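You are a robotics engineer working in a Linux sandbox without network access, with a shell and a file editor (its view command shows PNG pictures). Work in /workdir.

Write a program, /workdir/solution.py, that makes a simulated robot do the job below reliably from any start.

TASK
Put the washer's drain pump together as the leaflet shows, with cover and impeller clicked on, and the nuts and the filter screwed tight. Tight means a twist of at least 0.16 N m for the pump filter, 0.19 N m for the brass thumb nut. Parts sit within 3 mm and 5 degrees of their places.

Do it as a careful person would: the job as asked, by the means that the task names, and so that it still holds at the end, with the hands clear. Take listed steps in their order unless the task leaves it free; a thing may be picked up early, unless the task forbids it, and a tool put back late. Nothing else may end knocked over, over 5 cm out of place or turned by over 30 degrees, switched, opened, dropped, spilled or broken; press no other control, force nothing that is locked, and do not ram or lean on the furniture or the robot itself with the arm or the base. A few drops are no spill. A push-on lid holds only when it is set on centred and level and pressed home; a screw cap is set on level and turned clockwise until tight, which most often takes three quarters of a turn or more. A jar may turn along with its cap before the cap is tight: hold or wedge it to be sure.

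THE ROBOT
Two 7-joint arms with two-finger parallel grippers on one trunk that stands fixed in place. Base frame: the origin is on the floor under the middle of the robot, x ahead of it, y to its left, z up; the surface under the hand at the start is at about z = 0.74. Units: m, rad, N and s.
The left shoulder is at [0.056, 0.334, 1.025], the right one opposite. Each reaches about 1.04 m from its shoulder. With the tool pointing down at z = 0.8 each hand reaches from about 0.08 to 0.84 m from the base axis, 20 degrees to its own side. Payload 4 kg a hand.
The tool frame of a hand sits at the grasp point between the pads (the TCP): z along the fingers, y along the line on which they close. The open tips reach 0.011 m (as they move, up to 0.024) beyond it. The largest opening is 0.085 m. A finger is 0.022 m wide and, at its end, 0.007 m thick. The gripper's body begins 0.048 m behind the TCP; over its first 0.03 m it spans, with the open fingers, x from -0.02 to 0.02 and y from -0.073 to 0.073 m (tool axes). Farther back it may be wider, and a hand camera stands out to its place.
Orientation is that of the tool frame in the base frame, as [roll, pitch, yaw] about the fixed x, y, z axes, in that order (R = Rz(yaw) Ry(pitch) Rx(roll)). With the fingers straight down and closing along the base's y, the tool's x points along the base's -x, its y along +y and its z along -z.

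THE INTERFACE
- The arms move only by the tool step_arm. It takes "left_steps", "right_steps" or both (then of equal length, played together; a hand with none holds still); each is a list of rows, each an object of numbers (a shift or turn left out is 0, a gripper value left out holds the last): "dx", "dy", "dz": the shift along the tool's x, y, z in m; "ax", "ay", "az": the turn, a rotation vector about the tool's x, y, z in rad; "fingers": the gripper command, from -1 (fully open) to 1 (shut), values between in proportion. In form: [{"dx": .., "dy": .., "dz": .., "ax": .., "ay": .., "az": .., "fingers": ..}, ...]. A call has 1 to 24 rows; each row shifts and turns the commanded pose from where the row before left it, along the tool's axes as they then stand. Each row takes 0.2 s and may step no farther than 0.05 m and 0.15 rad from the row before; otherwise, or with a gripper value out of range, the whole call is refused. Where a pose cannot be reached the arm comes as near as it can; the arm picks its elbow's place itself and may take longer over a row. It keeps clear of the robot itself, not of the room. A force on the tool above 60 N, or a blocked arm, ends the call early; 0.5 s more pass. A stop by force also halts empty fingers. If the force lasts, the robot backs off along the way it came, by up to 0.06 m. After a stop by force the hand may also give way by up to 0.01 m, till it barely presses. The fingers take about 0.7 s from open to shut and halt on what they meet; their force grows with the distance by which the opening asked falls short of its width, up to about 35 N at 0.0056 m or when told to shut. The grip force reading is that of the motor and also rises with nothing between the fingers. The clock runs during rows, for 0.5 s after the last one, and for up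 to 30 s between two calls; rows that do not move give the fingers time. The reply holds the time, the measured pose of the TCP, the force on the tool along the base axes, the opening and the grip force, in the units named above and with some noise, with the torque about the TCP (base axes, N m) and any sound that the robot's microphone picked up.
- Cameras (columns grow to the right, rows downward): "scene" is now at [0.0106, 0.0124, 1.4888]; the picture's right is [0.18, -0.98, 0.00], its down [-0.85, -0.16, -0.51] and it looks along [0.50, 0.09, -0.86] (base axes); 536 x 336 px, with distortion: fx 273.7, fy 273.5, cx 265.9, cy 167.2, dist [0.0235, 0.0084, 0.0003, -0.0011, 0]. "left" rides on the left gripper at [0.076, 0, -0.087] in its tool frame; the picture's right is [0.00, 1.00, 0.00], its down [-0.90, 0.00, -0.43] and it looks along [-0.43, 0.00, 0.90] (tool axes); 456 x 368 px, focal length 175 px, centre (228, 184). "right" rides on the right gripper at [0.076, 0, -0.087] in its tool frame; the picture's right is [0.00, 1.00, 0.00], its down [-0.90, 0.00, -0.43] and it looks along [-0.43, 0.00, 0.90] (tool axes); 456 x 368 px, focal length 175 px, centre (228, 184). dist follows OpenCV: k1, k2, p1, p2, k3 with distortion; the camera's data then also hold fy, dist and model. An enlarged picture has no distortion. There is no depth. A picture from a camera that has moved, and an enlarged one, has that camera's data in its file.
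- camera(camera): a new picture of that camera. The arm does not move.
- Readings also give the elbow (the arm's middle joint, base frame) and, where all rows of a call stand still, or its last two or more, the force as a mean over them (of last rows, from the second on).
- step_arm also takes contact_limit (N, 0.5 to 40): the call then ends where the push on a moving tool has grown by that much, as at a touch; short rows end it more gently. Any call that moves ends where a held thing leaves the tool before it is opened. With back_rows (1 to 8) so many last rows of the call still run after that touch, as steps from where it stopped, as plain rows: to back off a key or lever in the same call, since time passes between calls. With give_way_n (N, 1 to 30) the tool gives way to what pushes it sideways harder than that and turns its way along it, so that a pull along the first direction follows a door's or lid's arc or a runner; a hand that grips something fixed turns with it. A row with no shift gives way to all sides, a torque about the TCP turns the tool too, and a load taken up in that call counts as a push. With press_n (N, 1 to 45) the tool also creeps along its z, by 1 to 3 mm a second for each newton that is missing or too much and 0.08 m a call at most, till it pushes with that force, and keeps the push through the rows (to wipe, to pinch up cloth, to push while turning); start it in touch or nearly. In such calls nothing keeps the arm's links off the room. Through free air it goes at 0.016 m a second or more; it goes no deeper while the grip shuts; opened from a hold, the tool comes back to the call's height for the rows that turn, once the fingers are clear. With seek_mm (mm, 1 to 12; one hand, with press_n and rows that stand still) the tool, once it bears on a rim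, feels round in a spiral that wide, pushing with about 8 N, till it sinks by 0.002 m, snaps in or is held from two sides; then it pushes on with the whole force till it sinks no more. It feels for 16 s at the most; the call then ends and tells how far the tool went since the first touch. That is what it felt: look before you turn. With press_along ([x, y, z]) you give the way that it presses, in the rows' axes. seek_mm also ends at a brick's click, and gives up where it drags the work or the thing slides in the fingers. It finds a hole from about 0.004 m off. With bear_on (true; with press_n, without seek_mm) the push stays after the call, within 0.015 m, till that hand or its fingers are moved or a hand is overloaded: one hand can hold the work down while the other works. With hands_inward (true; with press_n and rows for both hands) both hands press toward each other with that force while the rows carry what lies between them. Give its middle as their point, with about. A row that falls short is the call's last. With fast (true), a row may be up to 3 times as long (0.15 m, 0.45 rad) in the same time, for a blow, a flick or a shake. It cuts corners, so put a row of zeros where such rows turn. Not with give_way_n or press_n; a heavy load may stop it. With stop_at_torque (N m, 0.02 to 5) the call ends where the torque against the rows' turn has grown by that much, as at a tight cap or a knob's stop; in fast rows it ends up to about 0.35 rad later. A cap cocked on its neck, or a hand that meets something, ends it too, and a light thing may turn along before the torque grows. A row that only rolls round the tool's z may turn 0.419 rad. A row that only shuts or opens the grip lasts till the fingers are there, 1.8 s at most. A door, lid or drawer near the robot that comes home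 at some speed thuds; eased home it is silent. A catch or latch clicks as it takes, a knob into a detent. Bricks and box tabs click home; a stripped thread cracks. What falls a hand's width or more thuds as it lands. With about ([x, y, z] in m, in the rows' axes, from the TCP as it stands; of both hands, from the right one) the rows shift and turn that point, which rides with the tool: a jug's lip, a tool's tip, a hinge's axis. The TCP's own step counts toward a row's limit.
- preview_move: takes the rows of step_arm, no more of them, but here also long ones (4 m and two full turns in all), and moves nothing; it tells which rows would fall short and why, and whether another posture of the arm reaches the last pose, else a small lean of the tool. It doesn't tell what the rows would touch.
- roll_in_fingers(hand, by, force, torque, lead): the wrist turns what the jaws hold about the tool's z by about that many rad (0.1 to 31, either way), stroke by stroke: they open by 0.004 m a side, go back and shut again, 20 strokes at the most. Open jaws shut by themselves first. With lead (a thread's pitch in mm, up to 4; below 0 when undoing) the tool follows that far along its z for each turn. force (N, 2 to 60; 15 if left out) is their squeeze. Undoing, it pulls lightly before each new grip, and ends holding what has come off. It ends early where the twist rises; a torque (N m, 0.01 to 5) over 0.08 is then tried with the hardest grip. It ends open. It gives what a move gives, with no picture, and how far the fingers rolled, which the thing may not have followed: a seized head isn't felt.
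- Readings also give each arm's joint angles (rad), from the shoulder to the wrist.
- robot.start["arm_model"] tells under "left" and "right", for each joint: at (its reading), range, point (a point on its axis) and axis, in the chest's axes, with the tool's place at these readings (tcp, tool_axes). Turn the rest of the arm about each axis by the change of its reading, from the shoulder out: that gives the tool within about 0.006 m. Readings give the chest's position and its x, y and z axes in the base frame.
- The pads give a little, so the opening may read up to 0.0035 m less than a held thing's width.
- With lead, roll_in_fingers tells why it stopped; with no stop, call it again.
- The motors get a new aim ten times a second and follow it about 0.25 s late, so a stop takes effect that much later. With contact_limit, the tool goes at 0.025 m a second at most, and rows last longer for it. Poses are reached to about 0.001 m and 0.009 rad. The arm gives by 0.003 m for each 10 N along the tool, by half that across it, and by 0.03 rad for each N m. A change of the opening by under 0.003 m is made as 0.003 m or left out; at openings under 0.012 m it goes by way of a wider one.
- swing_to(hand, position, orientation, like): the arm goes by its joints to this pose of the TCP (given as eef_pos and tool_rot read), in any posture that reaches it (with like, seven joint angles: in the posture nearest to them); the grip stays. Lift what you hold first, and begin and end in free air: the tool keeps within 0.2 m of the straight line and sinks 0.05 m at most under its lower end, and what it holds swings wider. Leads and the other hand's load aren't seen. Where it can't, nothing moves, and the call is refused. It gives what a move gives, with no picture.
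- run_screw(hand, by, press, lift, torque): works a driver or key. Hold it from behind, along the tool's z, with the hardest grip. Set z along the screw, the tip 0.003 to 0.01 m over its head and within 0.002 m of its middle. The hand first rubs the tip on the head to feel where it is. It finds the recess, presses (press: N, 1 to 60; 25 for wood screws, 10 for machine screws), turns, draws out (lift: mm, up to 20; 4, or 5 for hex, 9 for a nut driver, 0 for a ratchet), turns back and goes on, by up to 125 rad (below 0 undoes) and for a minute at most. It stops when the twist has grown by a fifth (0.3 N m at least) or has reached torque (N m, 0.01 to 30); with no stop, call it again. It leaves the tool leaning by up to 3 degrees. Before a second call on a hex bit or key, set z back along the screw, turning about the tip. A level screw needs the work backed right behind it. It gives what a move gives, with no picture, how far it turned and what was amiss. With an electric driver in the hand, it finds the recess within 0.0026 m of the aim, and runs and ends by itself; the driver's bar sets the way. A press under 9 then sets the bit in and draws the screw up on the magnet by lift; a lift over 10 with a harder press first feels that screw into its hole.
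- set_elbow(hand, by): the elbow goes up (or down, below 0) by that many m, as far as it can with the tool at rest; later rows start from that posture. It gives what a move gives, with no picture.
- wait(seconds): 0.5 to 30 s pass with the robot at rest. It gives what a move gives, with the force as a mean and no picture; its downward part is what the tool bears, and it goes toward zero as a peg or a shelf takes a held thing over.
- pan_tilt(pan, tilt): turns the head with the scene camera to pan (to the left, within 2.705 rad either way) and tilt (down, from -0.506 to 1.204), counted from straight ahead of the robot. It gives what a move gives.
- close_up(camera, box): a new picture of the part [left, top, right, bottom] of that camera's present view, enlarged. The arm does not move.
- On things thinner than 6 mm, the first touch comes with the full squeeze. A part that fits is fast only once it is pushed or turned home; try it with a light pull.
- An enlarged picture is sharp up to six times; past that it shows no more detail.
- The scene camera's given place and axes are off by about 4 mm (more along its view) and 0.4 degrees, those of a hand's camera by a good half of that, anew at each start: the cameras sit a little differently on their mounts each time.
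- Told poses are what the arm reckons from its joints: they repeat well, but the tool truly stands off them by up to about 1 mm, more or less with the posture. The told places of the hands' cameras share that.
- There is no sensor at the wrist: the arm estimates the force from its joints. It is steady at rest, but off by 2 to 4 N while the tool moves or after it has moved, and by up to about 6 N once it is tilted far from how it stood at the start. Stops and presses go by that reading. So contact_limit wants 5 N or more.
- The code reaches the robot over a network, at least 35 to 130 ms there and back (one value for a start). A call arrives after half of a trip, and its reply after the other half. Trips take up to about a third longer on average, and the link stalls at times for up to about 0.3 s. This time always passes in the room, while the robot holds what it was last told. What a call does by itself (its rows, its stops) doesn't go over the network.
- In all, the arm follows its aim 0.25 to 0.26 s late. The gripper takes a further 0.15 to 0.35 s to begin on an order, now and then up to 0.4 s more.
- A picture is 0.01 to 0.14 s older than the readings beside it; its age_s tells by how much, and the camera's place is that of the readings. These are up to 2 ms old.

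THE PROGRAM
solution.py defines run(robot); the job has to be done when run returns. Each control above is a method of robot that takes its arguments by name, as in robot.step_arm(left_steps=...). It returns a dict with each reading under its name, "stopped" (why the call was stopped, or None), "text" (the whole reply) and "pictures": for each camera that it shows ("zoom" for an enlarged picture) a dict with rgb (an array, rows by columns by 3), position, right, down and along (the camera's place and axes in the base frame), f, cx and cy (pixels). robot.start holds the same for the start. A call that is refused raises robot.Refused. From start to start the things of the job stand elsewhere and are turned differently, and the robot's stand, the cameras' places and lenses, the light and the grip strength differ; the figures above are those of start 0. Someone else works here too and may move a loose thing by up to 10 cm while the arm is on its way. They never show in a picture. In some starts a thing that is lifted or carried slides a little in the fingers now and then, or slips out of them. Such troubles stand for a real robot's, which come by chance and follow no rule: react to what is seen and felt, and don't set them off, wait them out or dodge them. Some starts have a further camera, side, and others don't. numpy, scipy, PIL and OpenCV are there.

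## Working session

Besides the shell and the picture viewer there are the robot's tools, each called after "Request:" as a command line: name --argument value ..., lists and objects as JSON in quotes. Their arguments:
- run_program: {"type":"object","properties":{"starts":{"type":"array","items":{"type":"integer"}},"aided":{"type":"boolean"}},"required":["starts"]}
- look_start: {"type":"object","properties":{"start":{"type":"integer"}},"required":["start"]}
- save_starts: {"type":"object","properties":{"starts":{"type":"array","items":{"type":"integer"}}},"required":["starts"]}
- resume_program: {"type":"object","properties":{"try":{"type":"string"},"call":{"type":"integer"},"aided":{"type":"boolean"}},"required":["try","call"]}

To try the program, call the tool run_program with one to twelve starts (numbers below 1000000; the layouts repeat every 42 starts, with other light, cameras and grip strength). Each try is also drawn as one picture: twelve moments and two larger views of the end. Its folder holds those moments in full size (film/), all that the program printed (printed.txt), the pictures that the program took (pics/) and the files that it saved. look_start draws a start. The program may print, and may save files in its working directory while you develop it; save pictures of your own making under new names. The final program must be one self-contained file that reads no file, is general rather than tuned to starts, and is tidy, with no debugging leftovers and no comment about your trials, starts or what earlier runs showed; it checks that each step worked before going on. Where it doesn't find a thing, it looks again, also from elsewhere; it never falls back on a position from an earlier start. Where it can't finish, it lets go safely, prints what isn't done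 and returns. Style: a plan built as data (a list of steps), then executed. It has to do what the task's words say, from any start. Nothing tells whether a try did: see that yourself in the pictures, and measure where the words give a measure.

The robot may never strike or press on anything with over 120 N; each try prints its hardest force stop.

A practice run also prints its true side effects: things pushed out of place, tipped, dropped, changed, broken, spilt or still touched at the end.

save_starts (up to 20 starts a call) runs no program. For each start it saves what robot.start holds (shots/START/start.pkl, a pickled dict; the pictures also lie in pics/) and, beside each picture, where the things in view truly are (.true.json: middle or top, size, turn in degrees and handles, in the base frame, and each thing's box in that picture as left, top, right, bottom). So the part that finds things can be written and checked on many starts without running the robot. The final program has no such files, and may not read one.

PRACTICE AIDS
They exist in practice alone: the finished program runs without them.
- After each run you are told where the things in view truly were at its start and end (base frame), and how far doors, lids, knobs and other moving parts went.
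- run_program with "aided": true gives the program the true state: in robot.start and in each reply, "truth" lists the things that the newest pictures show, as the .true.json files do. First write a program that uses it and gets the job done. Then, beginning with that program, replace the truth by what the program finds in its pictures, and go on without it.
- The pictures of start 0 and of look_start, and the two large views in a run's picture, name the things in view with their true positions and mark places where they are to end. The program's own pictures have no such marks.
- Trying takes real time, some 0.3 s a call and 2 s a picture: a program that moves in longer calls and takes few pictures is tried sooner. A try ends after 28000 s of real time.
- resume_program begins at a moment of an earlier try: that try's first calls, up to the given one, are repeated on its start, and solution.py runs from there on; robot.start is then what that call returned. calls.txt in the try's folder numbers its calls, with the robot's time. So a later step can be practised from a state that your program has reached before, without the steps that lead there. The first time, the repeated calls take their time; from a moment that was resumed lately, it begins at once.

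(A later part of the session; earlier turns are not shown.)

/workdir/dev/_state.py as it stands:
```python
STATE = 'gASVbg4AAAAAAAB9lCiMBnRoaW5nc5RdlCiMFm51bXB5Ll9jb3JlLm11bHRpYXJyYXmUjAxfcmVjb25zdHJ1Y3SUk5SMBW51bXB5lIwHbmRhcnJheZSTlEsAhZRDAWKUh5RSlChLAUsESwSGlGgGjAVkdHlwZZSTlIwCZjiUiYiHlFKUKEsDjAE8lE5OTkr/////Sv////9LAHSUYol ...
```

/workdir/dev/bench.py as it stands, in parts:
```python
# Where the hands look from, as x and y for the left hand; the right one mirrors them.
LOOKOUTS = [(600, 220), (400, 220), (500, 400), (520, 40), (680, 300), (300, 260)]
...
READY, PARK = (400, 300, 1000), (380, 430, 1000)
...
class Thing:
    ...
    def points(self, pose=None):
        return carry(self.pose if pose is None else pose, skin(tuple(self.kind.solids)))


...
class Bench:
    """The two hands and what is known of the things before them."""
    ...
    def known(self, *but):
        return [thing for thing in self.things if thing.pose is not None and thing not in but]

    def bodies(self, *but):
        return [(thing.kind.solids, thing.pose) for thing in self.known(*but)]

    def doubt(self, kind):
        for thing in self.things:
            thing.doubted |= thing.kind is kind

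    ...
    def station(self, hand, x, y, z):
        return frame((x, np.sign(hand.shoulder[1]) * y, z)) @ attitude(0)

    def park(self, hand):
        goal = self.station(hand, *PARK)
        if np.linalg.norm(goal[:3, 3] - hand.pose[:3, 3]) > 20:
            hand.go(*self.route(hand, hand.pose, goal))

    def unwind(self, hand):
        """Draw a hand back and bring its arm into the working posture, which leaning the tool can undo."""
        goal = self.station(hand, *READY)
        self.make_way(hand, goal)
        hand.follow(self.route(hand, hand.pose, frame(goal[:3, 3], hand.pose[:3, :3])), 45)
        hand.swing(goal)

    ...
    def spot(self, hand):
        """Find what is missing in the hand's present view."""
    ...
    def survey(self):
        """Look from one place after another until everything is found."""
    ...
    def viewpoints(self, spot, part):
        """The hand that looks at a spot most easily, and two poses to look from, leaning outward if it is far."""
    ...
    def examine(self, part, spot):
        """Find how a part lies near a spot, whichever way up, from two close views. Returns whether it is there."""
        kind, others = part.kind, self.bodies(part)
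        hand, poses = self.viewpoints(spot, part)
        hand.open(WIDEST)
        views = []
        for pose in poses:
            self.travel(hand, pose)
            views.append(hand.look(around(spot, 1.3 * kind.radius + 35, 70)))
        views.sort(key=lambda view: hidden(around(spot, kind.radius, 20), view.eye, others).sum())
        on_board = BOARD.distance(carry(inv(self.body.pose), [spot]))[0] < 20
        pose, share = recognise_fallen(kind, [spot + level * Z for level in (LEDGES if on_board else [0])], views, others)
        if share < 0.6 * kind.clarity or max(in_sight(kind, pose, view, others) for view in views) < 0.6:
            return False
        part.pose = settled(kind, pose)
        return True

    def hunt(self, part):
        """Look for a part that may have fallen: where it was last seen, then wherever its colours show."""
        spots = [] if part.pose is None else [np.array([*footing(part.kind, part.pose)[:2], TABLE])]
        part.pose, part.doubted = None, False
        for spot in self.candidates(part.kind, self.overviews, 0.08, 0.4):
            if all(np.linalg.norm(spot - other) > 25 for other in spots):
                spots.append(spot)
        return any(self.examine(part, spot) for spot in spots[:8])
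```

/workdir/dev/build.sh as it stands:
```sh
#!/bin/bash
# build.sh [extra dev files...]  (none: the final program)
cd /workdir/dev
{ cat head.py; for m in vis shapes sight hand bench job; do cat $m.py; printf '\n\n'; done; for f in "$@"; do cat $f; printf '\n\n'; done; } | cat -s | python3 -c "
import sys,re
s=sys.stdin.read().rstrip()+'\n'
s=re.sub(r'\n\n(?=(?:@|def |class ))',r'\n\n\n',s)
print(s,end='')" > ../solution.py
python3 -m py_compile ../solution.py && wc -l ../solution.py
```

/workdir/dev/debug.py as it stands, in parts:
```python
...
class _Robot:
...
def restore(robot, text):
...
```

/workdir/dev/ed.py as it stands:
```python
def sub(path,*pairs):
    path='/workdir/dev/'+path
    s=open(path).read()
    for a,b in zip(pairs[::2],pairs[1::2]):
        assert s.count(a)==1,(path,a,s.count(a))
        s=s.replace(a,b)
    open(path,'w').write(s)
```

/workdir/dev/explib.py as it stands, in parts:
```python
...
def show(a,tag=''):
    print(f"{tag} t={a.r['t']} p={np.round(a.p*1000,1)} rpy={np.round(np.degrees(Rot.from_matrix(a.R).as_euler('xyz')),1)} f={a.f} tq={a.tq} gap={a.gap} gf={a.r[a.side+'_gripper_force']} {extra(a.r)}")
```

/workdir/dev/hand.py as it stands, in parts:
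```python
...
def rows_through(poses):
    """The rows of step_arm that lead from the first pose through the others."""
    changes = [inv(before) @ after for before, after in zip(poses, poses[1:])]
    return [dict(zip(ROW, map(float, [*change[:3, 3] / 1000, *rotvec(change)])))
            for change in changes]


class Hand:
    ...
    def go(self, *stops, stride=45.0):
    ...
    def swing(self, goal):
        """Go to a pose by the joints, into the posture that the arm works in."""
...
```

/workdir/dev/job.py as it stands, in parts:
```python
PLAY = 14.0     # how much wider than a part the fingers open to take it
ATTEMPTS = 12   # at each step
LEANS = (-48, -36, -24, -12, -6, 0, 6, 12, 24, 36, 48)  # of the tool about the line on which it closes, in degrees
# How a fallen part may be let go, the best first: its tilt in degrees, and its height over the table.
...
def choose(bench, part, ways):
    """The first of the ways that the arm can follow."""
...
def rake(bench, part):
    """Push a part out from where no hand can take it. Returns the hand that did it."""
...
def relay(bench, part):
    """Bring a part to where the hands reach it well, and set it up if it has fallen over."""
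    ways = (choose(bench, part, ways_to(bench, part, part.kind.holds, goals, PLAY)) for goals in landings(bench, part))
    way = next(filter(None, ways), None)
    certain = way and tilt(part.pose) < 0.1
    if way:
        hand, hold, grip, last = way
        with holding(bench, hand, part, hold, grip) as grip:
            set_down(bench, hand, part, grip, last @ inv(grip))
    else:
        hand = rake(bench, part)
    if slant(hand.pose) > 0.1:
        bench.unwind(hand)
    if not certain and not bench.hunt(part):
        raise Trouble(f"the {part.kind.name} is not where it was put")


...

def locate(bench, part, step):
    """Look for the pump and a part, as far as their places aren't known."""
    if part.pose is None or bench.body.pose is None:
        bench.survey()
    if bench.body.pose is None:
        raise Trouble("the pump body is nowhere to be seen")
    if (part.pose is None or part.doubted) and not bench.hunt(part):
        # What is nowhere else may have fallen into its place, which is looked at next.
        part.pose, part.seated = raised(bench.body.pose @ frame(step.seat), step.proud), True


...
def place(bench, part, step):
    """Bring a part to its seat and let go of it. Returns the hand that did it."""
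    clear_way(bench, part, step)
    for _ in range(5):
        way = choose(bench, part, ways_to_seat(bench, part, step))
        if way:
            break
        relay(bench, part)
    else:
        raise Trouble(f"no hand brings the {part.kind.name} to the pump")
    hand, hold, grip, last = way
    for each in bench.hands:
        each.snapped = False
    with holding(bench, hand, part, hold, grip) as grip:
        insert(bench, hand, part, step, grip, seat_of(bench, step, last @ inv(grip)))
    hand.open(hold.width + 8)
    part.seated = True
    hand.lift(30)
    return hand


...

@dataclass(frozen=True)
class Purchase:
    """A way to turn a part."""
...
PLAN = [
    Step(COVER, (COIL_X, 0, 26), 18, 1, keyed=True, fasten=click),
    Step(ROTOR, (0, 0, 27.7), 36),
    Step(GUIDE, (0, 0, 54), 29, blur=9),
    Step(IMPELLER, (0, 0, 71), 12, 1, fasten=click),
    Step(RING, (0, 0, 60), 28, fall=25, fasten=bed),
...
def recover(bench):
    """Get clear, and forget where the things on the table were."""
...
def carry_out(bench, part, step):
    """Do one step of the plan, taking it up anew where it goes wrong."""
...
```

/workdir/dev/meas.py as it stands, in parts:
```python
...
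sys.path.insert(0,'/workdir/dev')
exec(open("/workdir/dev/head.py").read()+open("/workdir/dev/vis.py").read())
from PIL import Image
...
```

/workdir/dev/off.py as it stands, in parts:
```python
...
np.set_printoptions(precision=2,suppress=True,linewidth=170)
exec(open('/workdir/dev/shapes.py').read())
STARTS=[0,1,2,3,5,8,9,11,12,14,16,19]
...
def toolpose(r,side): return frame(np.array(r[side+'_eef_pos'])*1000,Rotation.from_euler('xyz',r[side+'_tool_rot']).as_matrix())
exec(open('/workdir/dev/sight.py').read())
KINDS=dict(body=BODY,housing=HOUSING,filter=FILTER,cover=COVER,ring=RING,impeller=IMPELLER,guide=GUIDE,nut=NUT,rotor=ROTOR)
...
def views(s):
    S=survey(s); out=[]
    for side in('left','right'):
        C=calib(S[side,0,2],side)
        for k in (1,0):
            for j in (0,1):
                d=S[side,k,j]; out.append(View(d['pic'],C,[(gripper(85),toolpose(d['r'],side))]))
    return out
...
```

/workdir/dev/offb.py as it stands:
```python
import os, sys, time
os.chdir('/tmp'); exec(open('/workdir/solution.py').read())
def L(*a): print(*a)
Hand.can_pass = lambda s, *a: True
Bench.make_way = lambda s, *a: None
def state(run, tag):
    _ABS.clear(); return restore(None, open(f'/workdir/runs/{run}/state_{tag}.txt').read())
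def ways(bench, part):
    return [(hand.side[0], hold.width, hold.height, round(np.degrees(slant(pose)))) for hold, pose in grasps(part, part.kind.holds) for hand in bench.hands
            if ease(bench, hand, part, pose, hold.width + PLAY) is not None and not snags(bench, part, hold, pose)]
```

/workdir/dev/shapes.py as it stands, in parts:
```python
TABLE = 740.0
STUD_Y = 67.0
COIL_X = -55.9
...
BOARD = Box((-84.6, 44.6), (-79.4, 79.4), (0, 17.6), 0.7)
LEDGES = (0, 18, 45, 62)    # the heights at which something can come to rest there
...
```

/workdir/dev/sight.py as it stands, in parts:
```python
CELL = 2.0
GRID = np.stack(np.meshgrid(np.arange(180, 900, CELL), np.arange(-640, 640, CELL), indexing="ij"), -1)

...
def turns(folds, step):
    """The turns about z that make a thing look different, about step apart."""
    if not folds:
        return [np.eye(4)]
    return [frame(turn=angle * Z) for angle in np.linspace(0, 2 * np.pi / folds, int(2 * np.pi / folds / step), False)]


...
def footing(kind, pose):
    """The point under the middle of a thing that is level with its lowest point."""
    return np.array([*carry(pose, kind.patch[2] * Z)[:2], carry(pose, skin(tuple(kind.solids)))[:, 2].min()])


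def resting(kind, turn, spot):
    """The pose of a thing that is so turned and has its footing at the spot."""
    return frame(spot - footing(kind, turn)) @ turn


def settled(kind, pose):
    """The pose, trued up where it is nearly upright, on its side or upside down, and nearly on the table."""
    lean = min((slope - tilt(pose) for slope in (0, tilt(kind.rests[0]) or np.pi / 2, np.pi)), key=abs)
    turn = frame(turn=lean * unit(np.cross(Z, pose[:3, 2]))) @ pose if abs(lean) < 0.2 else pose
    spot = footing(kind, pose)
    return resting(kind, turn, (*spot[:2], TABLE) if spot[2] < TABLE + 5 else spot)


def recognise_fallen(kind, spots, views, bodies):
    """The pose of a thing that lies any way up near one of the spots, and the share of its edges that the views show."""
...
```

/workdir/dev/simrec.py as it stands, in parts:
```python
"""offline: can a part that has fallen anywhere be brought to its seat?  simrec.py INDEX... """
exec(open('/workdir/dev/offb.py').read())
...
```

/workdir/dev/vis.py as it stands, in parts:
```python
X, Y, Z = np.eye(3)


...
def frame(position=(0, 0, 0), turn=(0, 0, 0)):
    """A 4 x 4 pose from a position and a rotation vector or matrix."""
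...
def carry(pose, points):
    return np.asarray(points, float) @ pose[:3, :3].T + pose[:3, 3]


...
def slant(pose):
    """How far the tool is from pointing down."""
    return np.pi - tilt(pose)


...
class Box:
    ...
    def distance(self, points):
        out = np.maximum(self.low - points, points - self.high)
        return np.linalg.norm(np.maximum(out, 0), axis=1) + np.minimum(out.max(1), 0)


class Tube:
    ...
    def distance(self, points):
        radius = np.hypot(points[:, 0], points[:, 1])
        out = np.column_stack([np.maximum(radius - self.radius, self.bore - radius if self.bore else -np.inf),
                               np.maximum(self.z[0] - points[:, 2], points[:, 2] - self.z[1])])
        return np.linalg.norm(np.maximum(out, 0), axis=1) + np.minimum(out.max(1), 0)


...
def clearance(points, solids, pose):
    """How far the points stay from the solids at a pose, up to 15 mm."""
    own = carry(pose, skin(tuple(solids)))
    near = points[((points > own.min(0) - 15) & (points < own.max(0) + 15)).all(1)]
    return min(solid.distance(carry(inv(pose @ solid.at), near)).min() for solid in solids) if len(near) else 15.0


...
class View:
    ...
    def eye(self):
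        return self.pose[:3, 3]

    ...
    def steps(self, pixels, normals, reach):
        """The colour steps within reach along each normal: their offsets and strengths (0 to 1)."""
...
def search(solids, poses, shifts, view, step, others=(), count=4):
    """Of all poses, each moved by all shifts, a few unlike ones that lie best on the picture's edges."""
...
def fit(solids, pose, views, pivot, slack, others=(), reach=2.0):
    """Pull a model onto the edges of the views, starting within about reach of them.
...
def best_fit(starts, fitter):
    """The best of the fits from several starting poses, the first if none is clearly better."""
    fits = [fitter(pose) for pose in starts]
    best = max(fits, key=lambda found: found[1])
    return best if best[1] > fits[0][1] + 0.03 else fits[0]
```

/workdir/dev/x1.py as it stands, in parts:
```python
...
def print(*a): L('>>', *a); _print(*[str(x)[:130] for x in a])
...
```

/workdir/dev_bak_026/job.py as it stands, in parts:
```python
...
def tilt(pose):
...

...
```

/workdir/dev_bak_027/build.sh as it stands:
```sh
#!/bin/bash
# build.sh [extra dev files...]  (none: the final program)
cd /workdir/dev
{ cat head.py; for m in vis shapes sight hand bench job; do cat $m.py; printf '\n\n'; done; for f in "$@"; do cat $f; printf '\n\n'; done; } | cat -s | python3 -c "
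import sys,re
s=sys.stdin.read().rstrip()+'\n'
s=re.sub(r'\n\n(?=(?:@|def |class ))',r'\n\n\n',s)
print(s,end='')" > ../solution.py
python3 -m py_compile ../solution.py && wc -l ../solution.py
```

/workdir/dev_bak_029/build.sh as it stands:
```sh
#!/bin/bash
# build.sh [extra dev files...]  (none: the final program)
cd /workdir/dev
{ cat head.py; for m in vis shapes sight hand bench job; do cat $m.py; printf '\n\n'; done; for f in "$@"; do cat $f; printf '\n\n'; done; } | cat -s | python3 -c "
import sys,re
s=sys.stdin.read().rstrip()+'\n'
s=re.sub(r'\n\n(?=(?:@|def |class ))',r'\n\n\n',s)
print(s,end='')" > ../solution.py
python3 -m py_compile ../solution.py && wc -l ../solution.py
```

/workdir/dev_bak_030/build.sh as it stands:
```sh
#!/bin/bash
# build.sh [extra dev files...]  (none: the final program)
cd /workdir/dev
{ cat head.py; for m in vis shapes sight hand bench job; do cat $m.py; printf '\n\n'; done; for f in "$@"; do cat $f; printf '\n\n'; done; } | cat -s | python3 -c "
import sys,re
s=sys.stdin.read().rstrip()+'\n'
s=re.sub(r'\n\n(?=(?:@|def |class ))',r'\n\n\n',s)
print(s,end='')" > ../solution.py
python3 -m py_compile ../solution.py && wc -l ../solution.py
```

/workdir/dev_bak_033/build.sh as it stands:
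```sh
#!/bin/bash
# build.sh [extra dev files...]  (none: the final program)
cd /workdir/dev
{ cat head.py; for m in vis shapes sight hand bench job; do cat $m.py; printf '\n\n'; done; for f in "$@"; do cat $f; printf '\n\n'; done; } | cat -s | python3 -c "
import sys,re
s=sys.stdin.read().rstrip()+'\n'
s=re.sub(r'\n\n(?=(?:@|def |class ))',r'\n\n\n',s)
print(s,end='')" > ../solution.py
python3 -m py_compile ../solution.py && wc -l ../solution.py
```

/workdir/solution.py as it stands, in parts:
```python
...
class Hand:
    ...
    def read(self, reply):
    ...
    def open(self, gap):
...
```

```bash
cd /workdir/dev; cat x5.py; cat res.sh; sed -i 's/    for _ in range(5):\n        way = choose/XX/' job.py; cat > /tmp/e.py <<'EOF'
exec(open('/workdir/dev/ed.py').read())
sub('job.py', '''    for _ in range(5):
        way = choose(bench, part, ways_to_seat''', '''    for _ in range(8):
        way = choose(bench, part, ways_to_seat''')
sub('simrec.py', "    for _ in range(5):", "    for _ in range(7):")
EOF
python3 /tmp/e.py; ./build.sh debug.py; cp ../solution.py /tmp/sol_off.py; sed -i "s#exec(open('/workdir/solution.py').read())#exec(open('/tmp/sol_off.py').read())#" offb.py; cat >> build.sh <<'EOF'
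EOF
export OMP_NUM_THREADS=1 OPENBLAS_NUM_THREADS=1 AREA="(450,830),(-160,340)"
(nohup timeout 3000 python3 simrec.py 14 2 3 6 4 > /tmp/b.txt 2>&1 &) ; grep -n "STATE done4\|left the tool" ../runs/033_start23/log.txt | cut -c1-100 | head -5
```

```text
def run(robot):
    """Drop each part on purpose, then find it and set it upright."""
    robot = _Robot(robot); bench = Bench(robot, [s.kind for s in PLAN])
    for hand in bench.hands: hand.swing(bench.station(hand, *READY))
    bench.survey(); rng = np.random.default_rng(int(bench.things[1].pose[0, 3]))
    for part in [bench.things[i] for i in ORDER]:
        try:
            locate(bench, part, PLAN[0]); spot = free_spot(bench, part); lean = rng.uniform(*LEAN) * rng.choice([-1, 1])
            def goals(grip): return [frame(spot + 90 * Z, a * Z) @ frame(turn=np.radians(lean) * Y) @ frame(turn=np.arctan2(grip[0, 1], grip[1, 1]) * Z) for a in np.radians(range(0, 360, 30))]
            way = choose(bench, part, part.kind.holds[:1], goals, PLAY, True)
            if not way: L('no way to drop'); continue
            hand, hold, grip, last = way; grip = take(bench, hand, part, hold, grip); bench.travel(hand, last, part, grip); hand.open(hold.width + 25)
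        except Trouble as e: L('>> while dropping', e)
        L('== DROPPED', part.kind.name); part.doubted = True; part.pose = None; recover(bench); log = []
        for _ in range(5):
            try:
                locate(bench, part, PLAN[0]); log.append(round(np.degrees(tilt(part.pose))))
                if tilt(part.pose) < 0.05: break
                relay(bench, part)
            except Trouble as e:
                L('>>', e); log.append(str(e)[:28]); recover(bench)
                if 'nowhere' in str(e): break
        _print(part.kind.name, log); L('== RESULT', part.kind.name, log)
        if part.pose is None: bench.things = [t if t is not part else Thing(part.kind, frame((0, 2000, 0)), True) for t in bench.things]
    for hand in bench.hands: bench.park(hand)
ORDER, LEAN = [1, 2, 3, 4, 7, 6], (65, 105)
#!/bin/bash
# res.sh RUN TAG XFILE : build a program that starts from a dumped state
cd /workdir; echo "STATE = '$(cat runs/$1/state_$2.txt)'" > dev/_state.py; grep "STATE $2 " runs/$1/log.txt | tail -1; dev/build.sh debug.py _state.py $3
1718 ../solution.py
165:STATE done4 after call 149
176:#160 t226 step_ r n9  p[692.7 -45.6 181.6] h27 f[-0.3  1.2  2.7] tz-0.250 g44.9/0 j[-0.2  0.2  1
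177:>> Once more, as the right hand was stopped: stopped in row 4 (right hand): the held thing left 
233:#241 t345 step_ r n17  p[593.7 -49.9 128.8] h-3 f[-0.8  1.5  0. ] tz-0.220 g0.0/29 j[-0.1  0.1  
234:>> Once more, as the right hand was stopped: stopped in row 7 (right hand): the held thing left 
```

```bash
cd /workdir/dev; cat > x6.py <<'EOF'
def run(robot):
    robot = _Robot(robot); bench = restore(robot, STATE)
    for hand in bench.hands: hand.read(robot.start); hand.aim = hand.pose
    part = bench.things[1]; part.pose = None; bench.doubt(part.kind); recover(bench)
    for step, part in zip(PLAN[len(_ABS):], bench.things[1:]): carry_out(bench, part, step)
    for hand in bench.hands: bench.park(hand)
EOF
./res.sh 033_start23 done4 x6.py
```

```text
STATE done4 after call 149
1728 ../solution.py
```

Request:
resume_program --try "033_start23" --call 160

```text
start 23: the program ran to its end; ended at 2177 s after 1114 calls; force stops 0; side effects: none; picture: runs/035_start23/film.png
truly, at the start (base frame, m): magnet rotor middle [0.467, 0.243, 0.767], turned -70.0 degrees; shaft guide middle [0.567, 0.348, 0.748], turned 118.0 degrees; seal ring middle [0.769, 0.121, 0.744], turned 38.0 degrees; pump housing middle [0.721, -0.114, 0.776], turned -95.0 degrees; coil cover middle [0.482, 0.134, 0.751], turned 85.0 degrees; impeller middle [0.585, 0.222, 0.748], turned 60.0 degrees; pump filter middle [0.551, -0.256, 0.766], turned 6.0 degrees; brass thumb nut middle [0.62, -0.068, 0.747], turned 40.0 degrees; brass thumb nut middle [0.525, -0.049, 0.747], turned 72.0 degrees
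truly, at the end (base frame, m): magnet rotor middle [0.65, 0.07, 0.795], turned -99.0 degrees; shaft guide middle [0.65, 0.07, 0.802], turned 71.0 degrees; seal ring middle [0.65, 0.07, 0.804], turned 54.0 degrees; pump housing middle [0.65, 0.07, 0.845], turned -90.0 degrees; coil cover middle [0.594, 0.07, 0.777], turned 90.0 degrees; impeller middle [0.65, 0.07, 0.819], turned 15.0 degrees; pump filter middle [0.65, 0.07, 0.87], turned 163.0 degrees; brass thumb nut middle [0.65, 0.137, 0.822], turned 72.0 degrees; brass thumb nut middle [0.65, 0.003, 0.822], turned -144.0 degrees
Once more, as the right hand did not get where it was to go.
Once more, as the right hand was stopped: stopped in row 7 (right hand): the held thing left the tool; the commanded pose is now the measured one.
Once more, as the right hand was stopped: stopped in row 4 (right hand): the held thing left the tool; the commanded pose is now the measured one.
```

```bash
cd /workdir; cat /tmp/b.txt; cd runs/035_start23; grep -v "^#" log.txt | cut -c1-150 | grep -v "sight_pump\|recognise \[\|of 0 None\|aim " | head -60; grep -n -B6 "did not get" log.txt | cut -c1-260 | head -20
```

```text
== shaft guide [0, 1, 1, 0, 0, 1, 1, 1, 0, 1, 2, 2, 1, 0] 329s
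== impeller [1, 2, 2, 2, 2, 1, 2, 0, 1, 1, 1, 1, 2, 0] 52s
== brass thumb nut [2, 0, 1, 1, 1, 1, 1, 1, 1, 1, 2, 1, 2, 0] 154s
seal ring start30 180@644,328 (hemmed) push-100/0 push-120/0 push-120/0 push-120/0 push-120/0 push-120/0 push-100/0 LOOP
seal ring start20 180@681,28 (hemmed) push-140/23 push-160/11 push160/0 push160/0 push140/0 push160/0 push-60/0 LOOP
seal ring start25 90@796,83 (hemmed) push120/34 push-80/23 push-80/23 push120/34 push-80/23 push100/34 push-80/23 LOOP
seal ring start25 180@750,332 (hemmed) push-140/23 push-140/23 push-120/0 push-160/0 push180/0 push-160/0 push-120/0 LOOP
seal ring start22 90@682,198 (hemmed) push-80/0 push-80/0 push-80/11 push-120/11 push80/11 push-100/11 push80/11 LOOP
seal ring start25 90@700,309 (hemmed) push-80/23 push-80/11 push-80/11 push-60/23 push-100/23 push-100/23 push-100/23 LOOP
seal ring start27 90@557,302 (hemmed) push-100/0 push-100/0 push-100/0 push-100/0 push-100/0 push180/0 push-60/0 LOOP
seal ring start22 180@713,225 (hemmed) push-140/11 push-80/0 push-80/0 push-100/0 push-100/0 push-140/11 push180/11 LOOP
seal ring start30 90@600,206 (hemmed) push-100/0 push-140/0 push-100/0 push-100/0 push-100/0 push120/0 push-100/0 LOOP
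seal ring start20 90@792,111 (hemmed) push-100/23 push-100/23 push-100/23 push-60/23 push60/23 push100/23 push-100/34 LOOP
== seal ring ['x', 'x', 0, 'x', 'x', 0, 'x', 0, 'x', 'x', 'x', 0, 'x', 'x'] 1168s
   fallen13 housing share 0.81 spot [772. -70.] x1 at [784.7 -51.1  72. ] tilt 180 true-fit no truth 97s
   choose pump housing tilt 180 of 76 left 56@8 slant 48 -> 62 goal tilt 70 0s
   fit14 housing share 0.83 at [783.3 -50.6  72.3] rot [-93.5 153.8  -0.7] moved [-0.6  0.3  1.7] take [83, 45] 0.5s
   fallen15 housing share 0.11 spot [450.   60.2] x1 at [486.   93.8  68.1] tilt 74 true-fit no truth 96s
   fallen16 housing share 0.23 spot [772. -70.] x1 at [811.5 -28.2  67.9] tilt 107 true-fit no truth 97s
   fallen17 housing share 0.25 spot [772.  -2.] x1 at [705.3  35.4  63.1] tilt 100 true-fit no truth 100s
   fallen18 housing share 0.34 spot [738.  16.] x1 at [697.1  23.2  56.6] tilt 92 true-fit no truth 104s
   fallen19 housing share 0.46 spot [848.  94.] x1 at [829.1  72.8  45.2] tilt 89 true-fit no truth 96s
   fallen20 housing share 0.50 spot [848. 292.] x1 at [825.4 250.4  69.8] tilt 84 true-fit no truth 97s
   fallen21 housing share 0.47 spot [848. 174.] x1 at [827.3 168.4  42.5] tilt 87 true-fit no truth 93s
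   fallen45 housing share 0.74 spot [532.  36.] x1 at [532.6  11.8  50.6] tilt 109 true-fit no truth 87s
   choose pump housing tilt 109 of 10 left 56@65 slant 48 -> 61 goal tilt 0 0s
   fit46 housing share 0.78 at [530.5  11.5  51.6] rot [-87.  -73.1 -46.4] moved [-0.1  0.7  1.7] take [77, 54, 52] 0.8s
   fallen47 housing share 0.81 spot [449.9  60.4] x1 at [452.7  61.    0.3] tilt 0 true-fit no truth 99s
   choose pump housing tilt 0 of 12 left 56@65 slant 0 -> 0 goal tilt 0 0s
   fit48 housing share 0.81 at [451.6  60.2   0.2] rot [   0.    -0.1 -103.6] moved [0.1 0.3 0.5] take [80, 40] 0.5s
   fit51 housing share 0.79 at [650.4  71.2  69.5] rot [ 0.  -0.3  0.8] moved [ 0.3  0.1 -0.2] inspect [79, 79, 79, 79, 58] 0.5s
STATE done5 after call 270
   choose brass thumb nut tilt 0 of 216 left 24.6@9 slant 0 -> 0 goal tilt 0 0s
   fit52 nut share 0.86 at [618.2 -70.3   0.2] rot [ 0. -0.  0.] moved [-0.2 -0.3 -0.1] take [86] 0.0s
   fit57 nut share 0.80 at [650.  135.2  81.2] rot [-0.3  0.1 30.2] moved [ 0.2 -0.5  0.6] inspect [79, 80, 79, 81, 75] 0.2s
   fit59 nut share 0.81 at [648.6 134.9  81.5] rot [-0.3  0.2 30.2] moved [-0.1 -0.3  0.3] inspect [80, 79, 79, 73] 0.2s
   fit60 nut share 0.85 at [649.4 134.7  75.7] rot [ -0.5  -0.1 -72. ] moved [ 0.7 -0.6  0.5] inspect [84, 85, 83, 74, 85] 0.2s
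STATE done6 after call 545
   choose brass thumb nut tilt 0 of 432 right 24.6@9 slant 0 -> 0 goal tilt 0 0s
   fit61 nut share 0.87 at [526.5 -48.3   0.3] rot [ 0. -0.  0.] moved [-0.2 -0.2  0.1] take [87] 0.1s
   fallen64 nut share 0.79 spot [ 562.3 -106.2] x1 at [ 560.3 -110.4   12.6] tilt 177 true-fit no truth 7s
   choose brass thumb nut tilt 180 of 99 right 24.6@6 slant 36 -> 54 goal tilt 90 0s
   fit65 nut share 0.80 at [ 560.1 -111.4   12.9] rot [  90.2 -155.5    2.7] moved [ 0.   0.5 -0.3] take [79] 0.0s
   fallen68 nut share 0.81 spot [ 559.  -108.7] x1 at [ 557.3 -111.9   13. ] tilt 178 true-fit no truth 7s
   choose brass thumb nut tilt 180 of 99 right 24.6@6 slant 36 -> 54 goal tilt 90 0s
   fit69 nut share 0.77 at [ 557.1 -114.    13.1] rot [  0.1 179.   -2.3] moved [-0.8  0.7 -0.1] take [77] 0.1s
   fallen70 nut share 0.90 spot [486.1  30.1] x1 at [474.1  30.   12.8] tilt 91 true-fit no truth 8s
   choose brass thumb nut tilt 90 of 9 right 24.6@9 slant 28 -> 66 goal tilt 0 0s
   fit71 nut share 0.83 at [474.7  30.5  12. ] rot [ 0.4 90.1 -0.3] moved [0.6 0.4 0.3] take [83] 0.1s
   fallen72 nut share 0.82 spot [485.3  29.4] x1 at [485.6  29.9   0.8] tilt 2 true-fit no truth 7s
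   choose brass thumb nut tilt 0 of 432 left 24.6@9 slant 0 -> 0 goal tilt 0 0s
   fit73 nut share 0.89 at [485.4  29.5   0.1] rot [  0.    0.  118.8] moved [ 0.4 -0.4  0.4] take [89] 0.1s
   fit78 nut share 0.88 at [649.6   4.4  82.1] rot [  -0.3   -0.  -134.7] moved [-0.1  0.2  0.6] inspect [88, 88, 85, 85] 0.2s
   fit80 nut share 0.85 at [648.6   0.6  81.4] rot [  -0.2   -0.3 -134.7] moved [-0.5 -0.1 -0.7] inspect [84, 86, 81, 82] 0.2s
   fit81 nut share 0.85 at [649.4   0.6  75.8] rot [ -0.4  -0.  -73.5] moved [ 0.4 -0.2  0.9] inspect [84, 82, 78, 75, 81] 0.2s
STATE done7 after call 974
   choose pump filter tilt 79 of 207 left 57.8@49.2 slant 48 -> 31 goal tilt 0 0s
   fit82 filter share 0.91 at [ 581.5 -250.1   18.4] rot [ 109.3    9.9 -132.5] moved [0.2 0.  0. ] take [91, 91] 0.6s
   fit87 filter share 0.96 at [650.5  69.  104.8] rot [ -0.6  -0.3 -17.6] moved [ 0.1 -0.1  0.3] inspect [96, 96, 96, 96, 53] 0.3s
   fit89 filter share 0.89 at [651.2  68.9 103.9] rot [ -0.3  -0.2 -17.1] moved [ 0.2 -0.2 -0.8] inspect [89, 89, 88, 88, 89] 0.4s
   fit90 filter share 0.91 at [651.3  68.9  96. ] rot [ -0.4  -0.1 -16.2] moved [ 0.3 -0.2  0.3] inspect [90, 90, 90, 90, 91] 0.4s
STATE done8 after call 1113
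```

```bash
cd /workdir/dev; cat > /tmp/e.py <<'EOF'
exec(open('/workdir/dev/ed.py').read())
sub('job.py', '''    if not certain and not bench.hunt(part):
        raise''', '''    if not certain and not bench.examine(part, footing(part.kind, part.pose)):
        part.pose = None
        bench.doubt(part.kind)
        raise''')
sub('bench.py', '''        kind, others = part.kind, self.bodies(part)
        hand, poses = self.viewpoints(spot, part)
''', '''        kind, others, spot = part.kind, self.bodies(part), np.array([*spot[:2], TABLE])
        hand, poses = self.viewpoints(spot, part)
''', '''        part.pose = settled(kind, pose)
''', '''        part.pose, part.doubted = settled(kind, pose), False
''', '''        spots = [] if part.pose is None else [np.array([*footing(part.kind, part.pose)[:2], TABLE])]
        part.pose, part.doubted = None, False
''', '''        spots = [] if part.pose is None else [footing(part.kind, part.pose)]
        part.pose = None
''')
EOF
python3 /tmp/e.py; cat > x7.py <<'EOF'
def run(robot):
    """Rake each part once, then fit the rest."""
    robot = _Robot(robot); bench = Bench(robot, [s.kind for s in PLAN])
    for hand in bench.hands: hand.swing(bench.station(hand, *READY))
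    bench.survey()
    for part in sorted(bench.known(bench.body), key=lambda t: -t.pose[0, 3])[:5]:
        try:
            if part.pose is None: bench.survey()
            before = part.pose; hand = rake(bench, part); lean = slant(hand.pose); guess = part.pose
            if lean > 0.1: bench.unwind(hand)
            ok = bench.examine(part, footing(part.kind, part.pose))
            print(part.kind.name, before[:2, 3].round(), guess[:2, 3].round(), ok, part.pose[:2, 3].round(), f'tilt {np.degrees(tilt(part.pose)):.0f} lean {np.degrees(lean):.0f}')
        except Trouble as e:
            print(part.kind.name, e); recover(bench)
    for hand in bench.hands: bench.park(hand)
EOF
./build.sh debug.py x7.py
```

```text
1737 ../solution.py
```

Request:
run_program --starts '[10,23]'

```text
start 10: the program ran to its end; ended at 260 s after 110 calls; force stops 0; side effects: none; picture: runs/036_start10/film.png
truly, at the start (base frame, m): magnet rotor middle [0.709, 0.25, 0.767], turned 22.0 degrees; shaft guide middle [0.62, 0.157, 0.748], turned 78.0 degrees; seal ring middle [0.509, -0.075, 0.744], turned -96.0 degrees; pump housing middle [0.7, -0.318, 0.776], turned -47.0 degrees; coil cover middle [0.723, -0.098, 0.751], turned -70.0 degrees; impeller middle [0.427, 0.292, 0.748], turned 64.0 degrees; pump filter middle [0.722, 0.018, 0.766], turned -96.0 degrees; brass thumb nut middle [0.447, 0.003, 0.747], turned -23.0 degrees; brass thumb nut middle [0.538, -0.145, 0.747], turned -172.0 degrees
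truly, at the end (base frame, m): magnet rotor middle [0.679, 0.197, 0.767], turned 26.0 degrees; shaft guide middle [0.555, 0.147, 0.748], turned 75.0 degrees; seal ring middle [0.509, -0.075, 0.744], turned -96.0 degrees; pump housing middle [0.703, -0.264, 0.776], turned -50.0 degrees; coil cover middle [0.66, -0.139, 0.751], turned -60.0 degrees; impeller middle [0.427, 0.292, 0.748], turned 64.0 degrees; pump filter middle [0.722, 0.018, 0.766], turned -96.0 degrees; brass thumb nut middle [0.447, 0.003, 0.747], turned -23.0 degrees; brass thumb nut middle [0.538, -0.145, 0.747], turned -172.0 degrees
coil cover [724. -98.] [ 680. -136.] True [ 661. -139.] tilt 0 lean 23
pump filter no hand reaches the pump filter
magnet rotor [709. 250.] [685. 209.] True [679. 197.] tilt 0 lean 0
pump housing [ 700. -319.] [ 692. -272.] True [ 703. -264.] tilt 0 lean 11
shaft guide [620. 157.] [571. 139.] True [555. 146.] tilt 0 lean 0

start 23: the program ran to its end; ended at 283 s after 92 calls; force stops 0; side effects: none; picture: runs/036_start23/film.png
truly, at the start (base frame, m): magnet rotor middle [0.467, 0.243, 0.767], turned -70.0 degrees; shaft guide middle [0.567, 0.348, 0.748], turned 118.0 degrees; seal ring middle [0.769, 0.121, 0.744], turned 38.0 degrees; pump housing middle [0.721, -0.114, 0.776], turned -95.0 degrees; coil cover middle [0.482, 0.134, 0.751], turned 85.0 degrees; impeller middle [0.585, 0.222, 0.748], turned 60.0 degrees; pump filter middle [0.551, -0.256, 0.766], turned 6.0 degrees; brass thumb nut middle [0.62, -0.068, 0.747], turned 40.0 degrees; brass thumb nut middle [0.525, -0.049, 0.747], turned 72.0 degrees
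truly, at the end (base frame, m): magnet rotor middle [0.467, 0.243, 0.767], turned -70.0 degrees; shaft guide middle [0.567, 0.348, 0.748], turned 118.0 degrees; seal ring middle [0.746, 0.07, 0.744], turned 40.0 degrees; pump housing middle [0.734, -0.039, 0.776], turned -145.0 degrees; coil cover middle [0.482, 0.134, 0.751], turned 85.0 degrees; impeller middle [0.544, 0.166, 0.748], turned 52.0 degrees; pump filter middle [0.532, -0.198, 0.766], turned 86.0 degrees; brass thumb nut middle [0.572, -0.028, 0.747], turned 24.0 degrees; brass thumb nut middle [0.525, -0.049, 0.747], turned 72.0 degrees
seal ring [771. 120.] [749.  79.] True [747.  68.] tilt 0 lean 23
pump housing [ 722. -114.] [705. -21.] True [735. -39.] tilt 0 lean 11
brass thumb nut [622. -70.] [584. -38.] True [573. -28.] tilt 0 lean 0
impeller [586. 221.] [559. 176.] True [546. 166.] tilt 0 lean 0
pump filter [ 586. -250.] [ 557. -199.] True [ 567. -197.] tilt 79 lean 1
```

```bash
cd /workdir; cp -r dev dev_bak_036; cd dev; ./build.sh; awk 'length>120{print FILENAME": "FNR": "length}' ../solution.py; python3 -m pyflakes ../solution.py 2>&1 | head; python3 - <<'EOF'
import ast,re,collections
src=open('/workdir/solution.py').read(); t=ast.parse(src)
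names=set()
for n in ast.walk(t):
    if isinstance(n,(ast.FunctionDef,ast.ClassDef)): names.add(n.name)
for n in t.body:
    if isinstance(n,ast.Assign):
        for x in ast.walk(n.targets[0]):
            if isinstance(x,ast.Name): names.add(x.id)
print([n for n in names if len(re.findall(r'\b'+n+r'\b',src))<2])
EOF
```

```text
1610 ../solution.py
../solution.py: 223: 121
../solution.py: 553: 124
../solution.py: 590: 121
../solution.py: 599: 125
../solution.py: 613: 123
../solution.py: 732: 124
../solution.py: 972: 122
../solution.py: 1156: 125
../solution.py: 1256: 123
../solution.py: 1439: 121
python3.13: No module named pyflakes
[]
```

```bash
cd /workdir/dev; for n in 223 553 590 599 613 732 972 1156 1256 1439; do sed -n ${n}p ../solution.py; done; cat ed.py
```

```text
        where = offsets[2:-2] + np.where(peak, (after - before) / np.maximum(4 * here - 2 * before - 2 * after, 1e-6), 0)
        pose = search(kind.solids, [pose @ turn for turn in turns(kind.folds, 0.1)], np.zeros((1, 3)), view, 1.0, bodies)[0]
    """The pose of a thing that lies any way up near one of the spots, and the share of its edges that the views show."""
            starts += search(kind.solids, [resting(kind, turn, spot) for turn in tumbles], shifts, views[0], step, bodies, 3)
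        return TABLE - 6 < points[:, 2].min() < spots[-1][2] + 15 and all(clearance(points, *body) > -3 for body in bodies)
            return "every row is in reach" in self.robot.preview_move(**{self.side + "_steps": rows_through(poses)})["text"]
        pose, share = recognise_fallen(kind, [spot + level * Z for level in (LEDGES if on_board else [0])], views, others)
    """The ways to push a part toward a free spot with the shut fingers, the best first: merit, hand, first and last pose."""
    pose, share = best_fit([frame(shift) @ body.pose for shift in (0 * X, 2 * X, -2 * X, 2 * Y, -2 * Y)], lambda pose: fit(
    """Grip, turn clockwise and let go. Returns the twist that the fingers were left with, and whether it ended early."""
def sub(path,*pairs):
    path='/workdir/dev/'+path
    s=open(path).read()
    for a,b in zip(pairs[::2],pairs[1::2]):
        assert s.count(a)==1,(path,a,s.count(a))
        s=s.replace(a,b)
    open(path,'w').write(s)
```

```bash
cd /workdir/dev; cat > /tmp/e.py <<'EOF'
exec(open('/workdir/dev/ed.py').read())
sub('vis.py', '''        where = offsets[2:-2] + np.where(peak, (after - before) / np.maximum(4 * here - 2 * before - 2 * after, 1e-6), 0)
''', '''        where = offsets[2:-2] + peak * (after - before) / np.maximum(4 * here - 2 * before - 2 * after, 1e-6)
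''', '''X, Y, Z = np.eye(3)
''', '''# ---------------------------------------------------------------- Geometry, and fitting models to pictures

X, Y, Z = np.eye(3)
''')
sub('sight.py', '''        pose = search(kind.solids, [pose @ turn for turn in turns(kind.folds, 0.1)], np.zeros((1, 3)), view, 1.0, bodies)[0]
''', '''        rolled = [pose @ turn for turn in turns(kind.folds, 0.1)]
        pose = search(kind.solids, rolled, np.zeros((1, 3)), view, 1.0, bodies)[0]
''', '''"""The pose of a thing that lies any way up near one of the spots, and the share of its edges that the views show."""''',
'''"""The pose of a thing that lies any way up near one of the spots, and the share of its edges that is seen."""''',
'''            starts += search(kind.solids, [resting(kind, turn, spot) for turn in tumbles], shifts, views[0], step, bodies, 3)
''', '''            poses = [resting(kind, turn, spot) for turn in tumbles]
            starts += search(kind.solids, poses, shifts, views[0], step, bodies, 3)
''', '''        return TABLE - 6 < points[:, 2].min() < spots[-1][2] + 15 and all(clearance(points, *body) > -3 for body in bodies)
''', '''        return (TABLE - 6 < points[:, 2].min() < spots[-1][2] + 15
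                and all(clearance(points, *body) > -3 for body in bodies))
''', '''CELL = 2.0
''', '''# ---------------------------------------------------------------- Finding things

CELL = 2.0
''')
sub('shapes.py', '''TABLE = 740.0
''', '''# ---------------------------------------------------------------- The shapes of the pump, its parts and the hands

TABLE = 740.0
''')
sub('hand.py', '''            return "every row is in reach" in self.robot.preview_move(**{self.side + "_steps": rows_through(poses)})["text"]
        except self.robot.Refused:
            return False
''', '''            preview = self.robot.preview_move(**{self.side + "_steps": rows_through(poses)})
        except self.robot.Refused:
            return False
        return "every row is in reach" in preview["text"]
''', '''ROW = (''', '''# ---------------------------------------------------------------- Moving a hand

ROW = (''')
sub('bench.py', '''        on_board = BOARD.distance(carry(inv(self.body.pose), [spot]))[0] < 20
        pose, share = recognise_fallen(kind, [spot + level * Z for level in (LEDGES if on_board else [0])], views, others)
''', '''        levels = LEDGES if BOARD.distance(carry(inv(self.body.pose), [spot]))[0] < 20 else [0]
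        pose, share = recognise_fallen(kind, [spot + level * Z for level in levels], views, others)
''', '''# Where the hands look from''', '''# ---------------------------------------------------------------- Keeping track of the table

# Where the hands look from''')
sub('job.py', '''"""The ways to push a part toward a free spot with the shut fingers, the best first: merit, hand, first and last pose."""''',
'''"""The ways to push a part toward a free spot, the best first: merit, hand, first pose, last pose."""''',
'''    pose, share = best_fit([frame(shift) @ body.pose for shift in (0 * X, 2 * X, -2 * X, 2 * Y, -2 * Y)], lambda pose: fit(
''', '''    starts = [frame(shift) @ body.pose for shift in (0 * X, 2 * X, -2 * X, 2 * Y, -2 * Y)]
    pose, share = best_fit(starts, lambda pose: fit(
''', '''"""Grip, turn clockwise and let go. Returns the twist that the fingers were left with, and whether it ended early."""''',
'''"""Grip, turn clockwise and let go. Returns the twist at the end of the turn, and whether it ended early."""''',
'''PLAY = 14.0 ''', '''# ---------------------------------------------------------------- Taking and moving parts

PLAY = 14.0 ''', '''ATTEMPTS = 12   # at each step
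''', '', '''def locate(bench, part, step):''', '''# ---------------------------------------------------------------- Fitting and fastening parts

def locate(bench, part, step):''', '''@dataclass(frozen=True)
class Purchase:''', '''# ---------------------------------------------------------------- The plan

ATTEMPTS = 12   # at each step


@dataclass(frozen=True)
class Purchase:''')
s = open('/workdir/dev/head.py').read()
open('/workdir/dev/head.py', 'w').write('''"""Puts the washer's drain pump together in the order of its leaflet.

The hand cameras find each thing by its colour and fit a model of its edges to a close picture.
PLAN lists the steps. In each, a part is taken, aimed over its seat, lowered by feel, seen to
sit right, and then clicked on, bedded or screwed tight. A step that goes wrong is taken up anew
from a fresh look at the table; a part that has fallen over is set up again first.

Lengths are in millimetres, and poses are 4 x 4 matrices in the robot's base frame.
"""
''' + s)
EOF
python3 /tmp/e.py; ./build.sh; awk 'length>120{print FILENAME": "FNR": "length}' ../solution.py; grep -n -B3 -A3 "^# -----" ../solution.py | head -80; cp ../solution.py ../clean_037.py; ./build.sh debug.py x1.py
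```

```text
1641 ../solution.py
18-from numpy.linalg import inv
19-from scipy.spatial.transform import Rotation
20-
21:# ---------------------------------------------------------------- Geometry, and fitting models to pictures
22-
23-X, Y, Z = np.eye(3)
24-
--
335-    best = max(fits, key=lambda found: found[1])
336-    return best if best[1] > fits[0][1] + 0.03 else fits[0]
337-
338:# ---------------------------------------------------------------- The shapes of the pump, its parts and the hands
339-
340-TABLE = 740.0
341-STUD_Y = 67.0
--
475-
476-CAMERA = Box((38, 100), (-28, 28), (-130, -70))
477-
478:# ---------------------------------------------------------------- Finding things
479-
480-CELL = 2.0
481-GRID = np.stack(np.meshgrid(np.arange(180, 900, CELL), np.arange(-640, 640, CELL), indexing="ij"), -1)
--
639-    points = points[~hidden(points, view.eye, [(kind.solids, pose)])]
640-    return np.mean(view.shows(view.project(points)) & ~hidden(points, view.eye, [*view.covers, *bodies]))
641-
642:# ---------------------------------------------------------------- Moving a hand
643-
644-ROW = ("dx", "dy", "dz", "ax", "ay", "az")
645-
--
833-        if share > 0.8:
834-            self.correction, self.calibrated = inv(view.told) @ self.pose @ inv(pose) @ view.pose, True
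835-
836:# ---------------------------------------------------------------- Keeping track of the table
837-
838-# Where the hands look from, as x and y for the left hand; the right one mirrors them.
839-LOOKOUTS = [(600, 220), (400, 220), (500, 400), (520, 40), (680, 300), (300, 260)]
--
1007-                spots.append(spot)
1008-        return any(self.examine(part, spot) for spot in spots[:8])
1009-
1010:# ---------------------------------------------------------------- Taking and moving parts
1011-
1012-PLAY = 14.0     # how much wider than a part the fingers open to take it
1013-LEANS = (-48, -36, -24, -12, -6, 0, 6, 12, 24, 36, 48)  # of the tool about the line on which it closes, in degrees
--
1252-        if access(bench, other) > (0 if hems else later[other]):
1253-            relay(bench, other)
1254-
1255:# ---------------------------------------------------------------- Fitting and fastening parts
1256-
1257-
1258-def locate(bench, part, step):
--
1519-    if height is None or height > 3.5:
1520-        raise Trouble(f"the {part.kind.name} is not seen to be screwed home")
1521-
1522:# ---------------------------------------------------------------- The plan
1523-
1524-ATTEMPTS = 12   # at each step
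1525-
1772 ../solution.py
```

```bash
cd /workdir/dev; sed -i 's/(?=(?:@|def |class ))/(?=(?:@|def |class |# -----))/' build.sh; ./build.sh; cp ../solution.py ../clean_037.py; ./build.sh debug.py x1.py
```

```text
1649 ../solution.py
1781 ../solution.py
```

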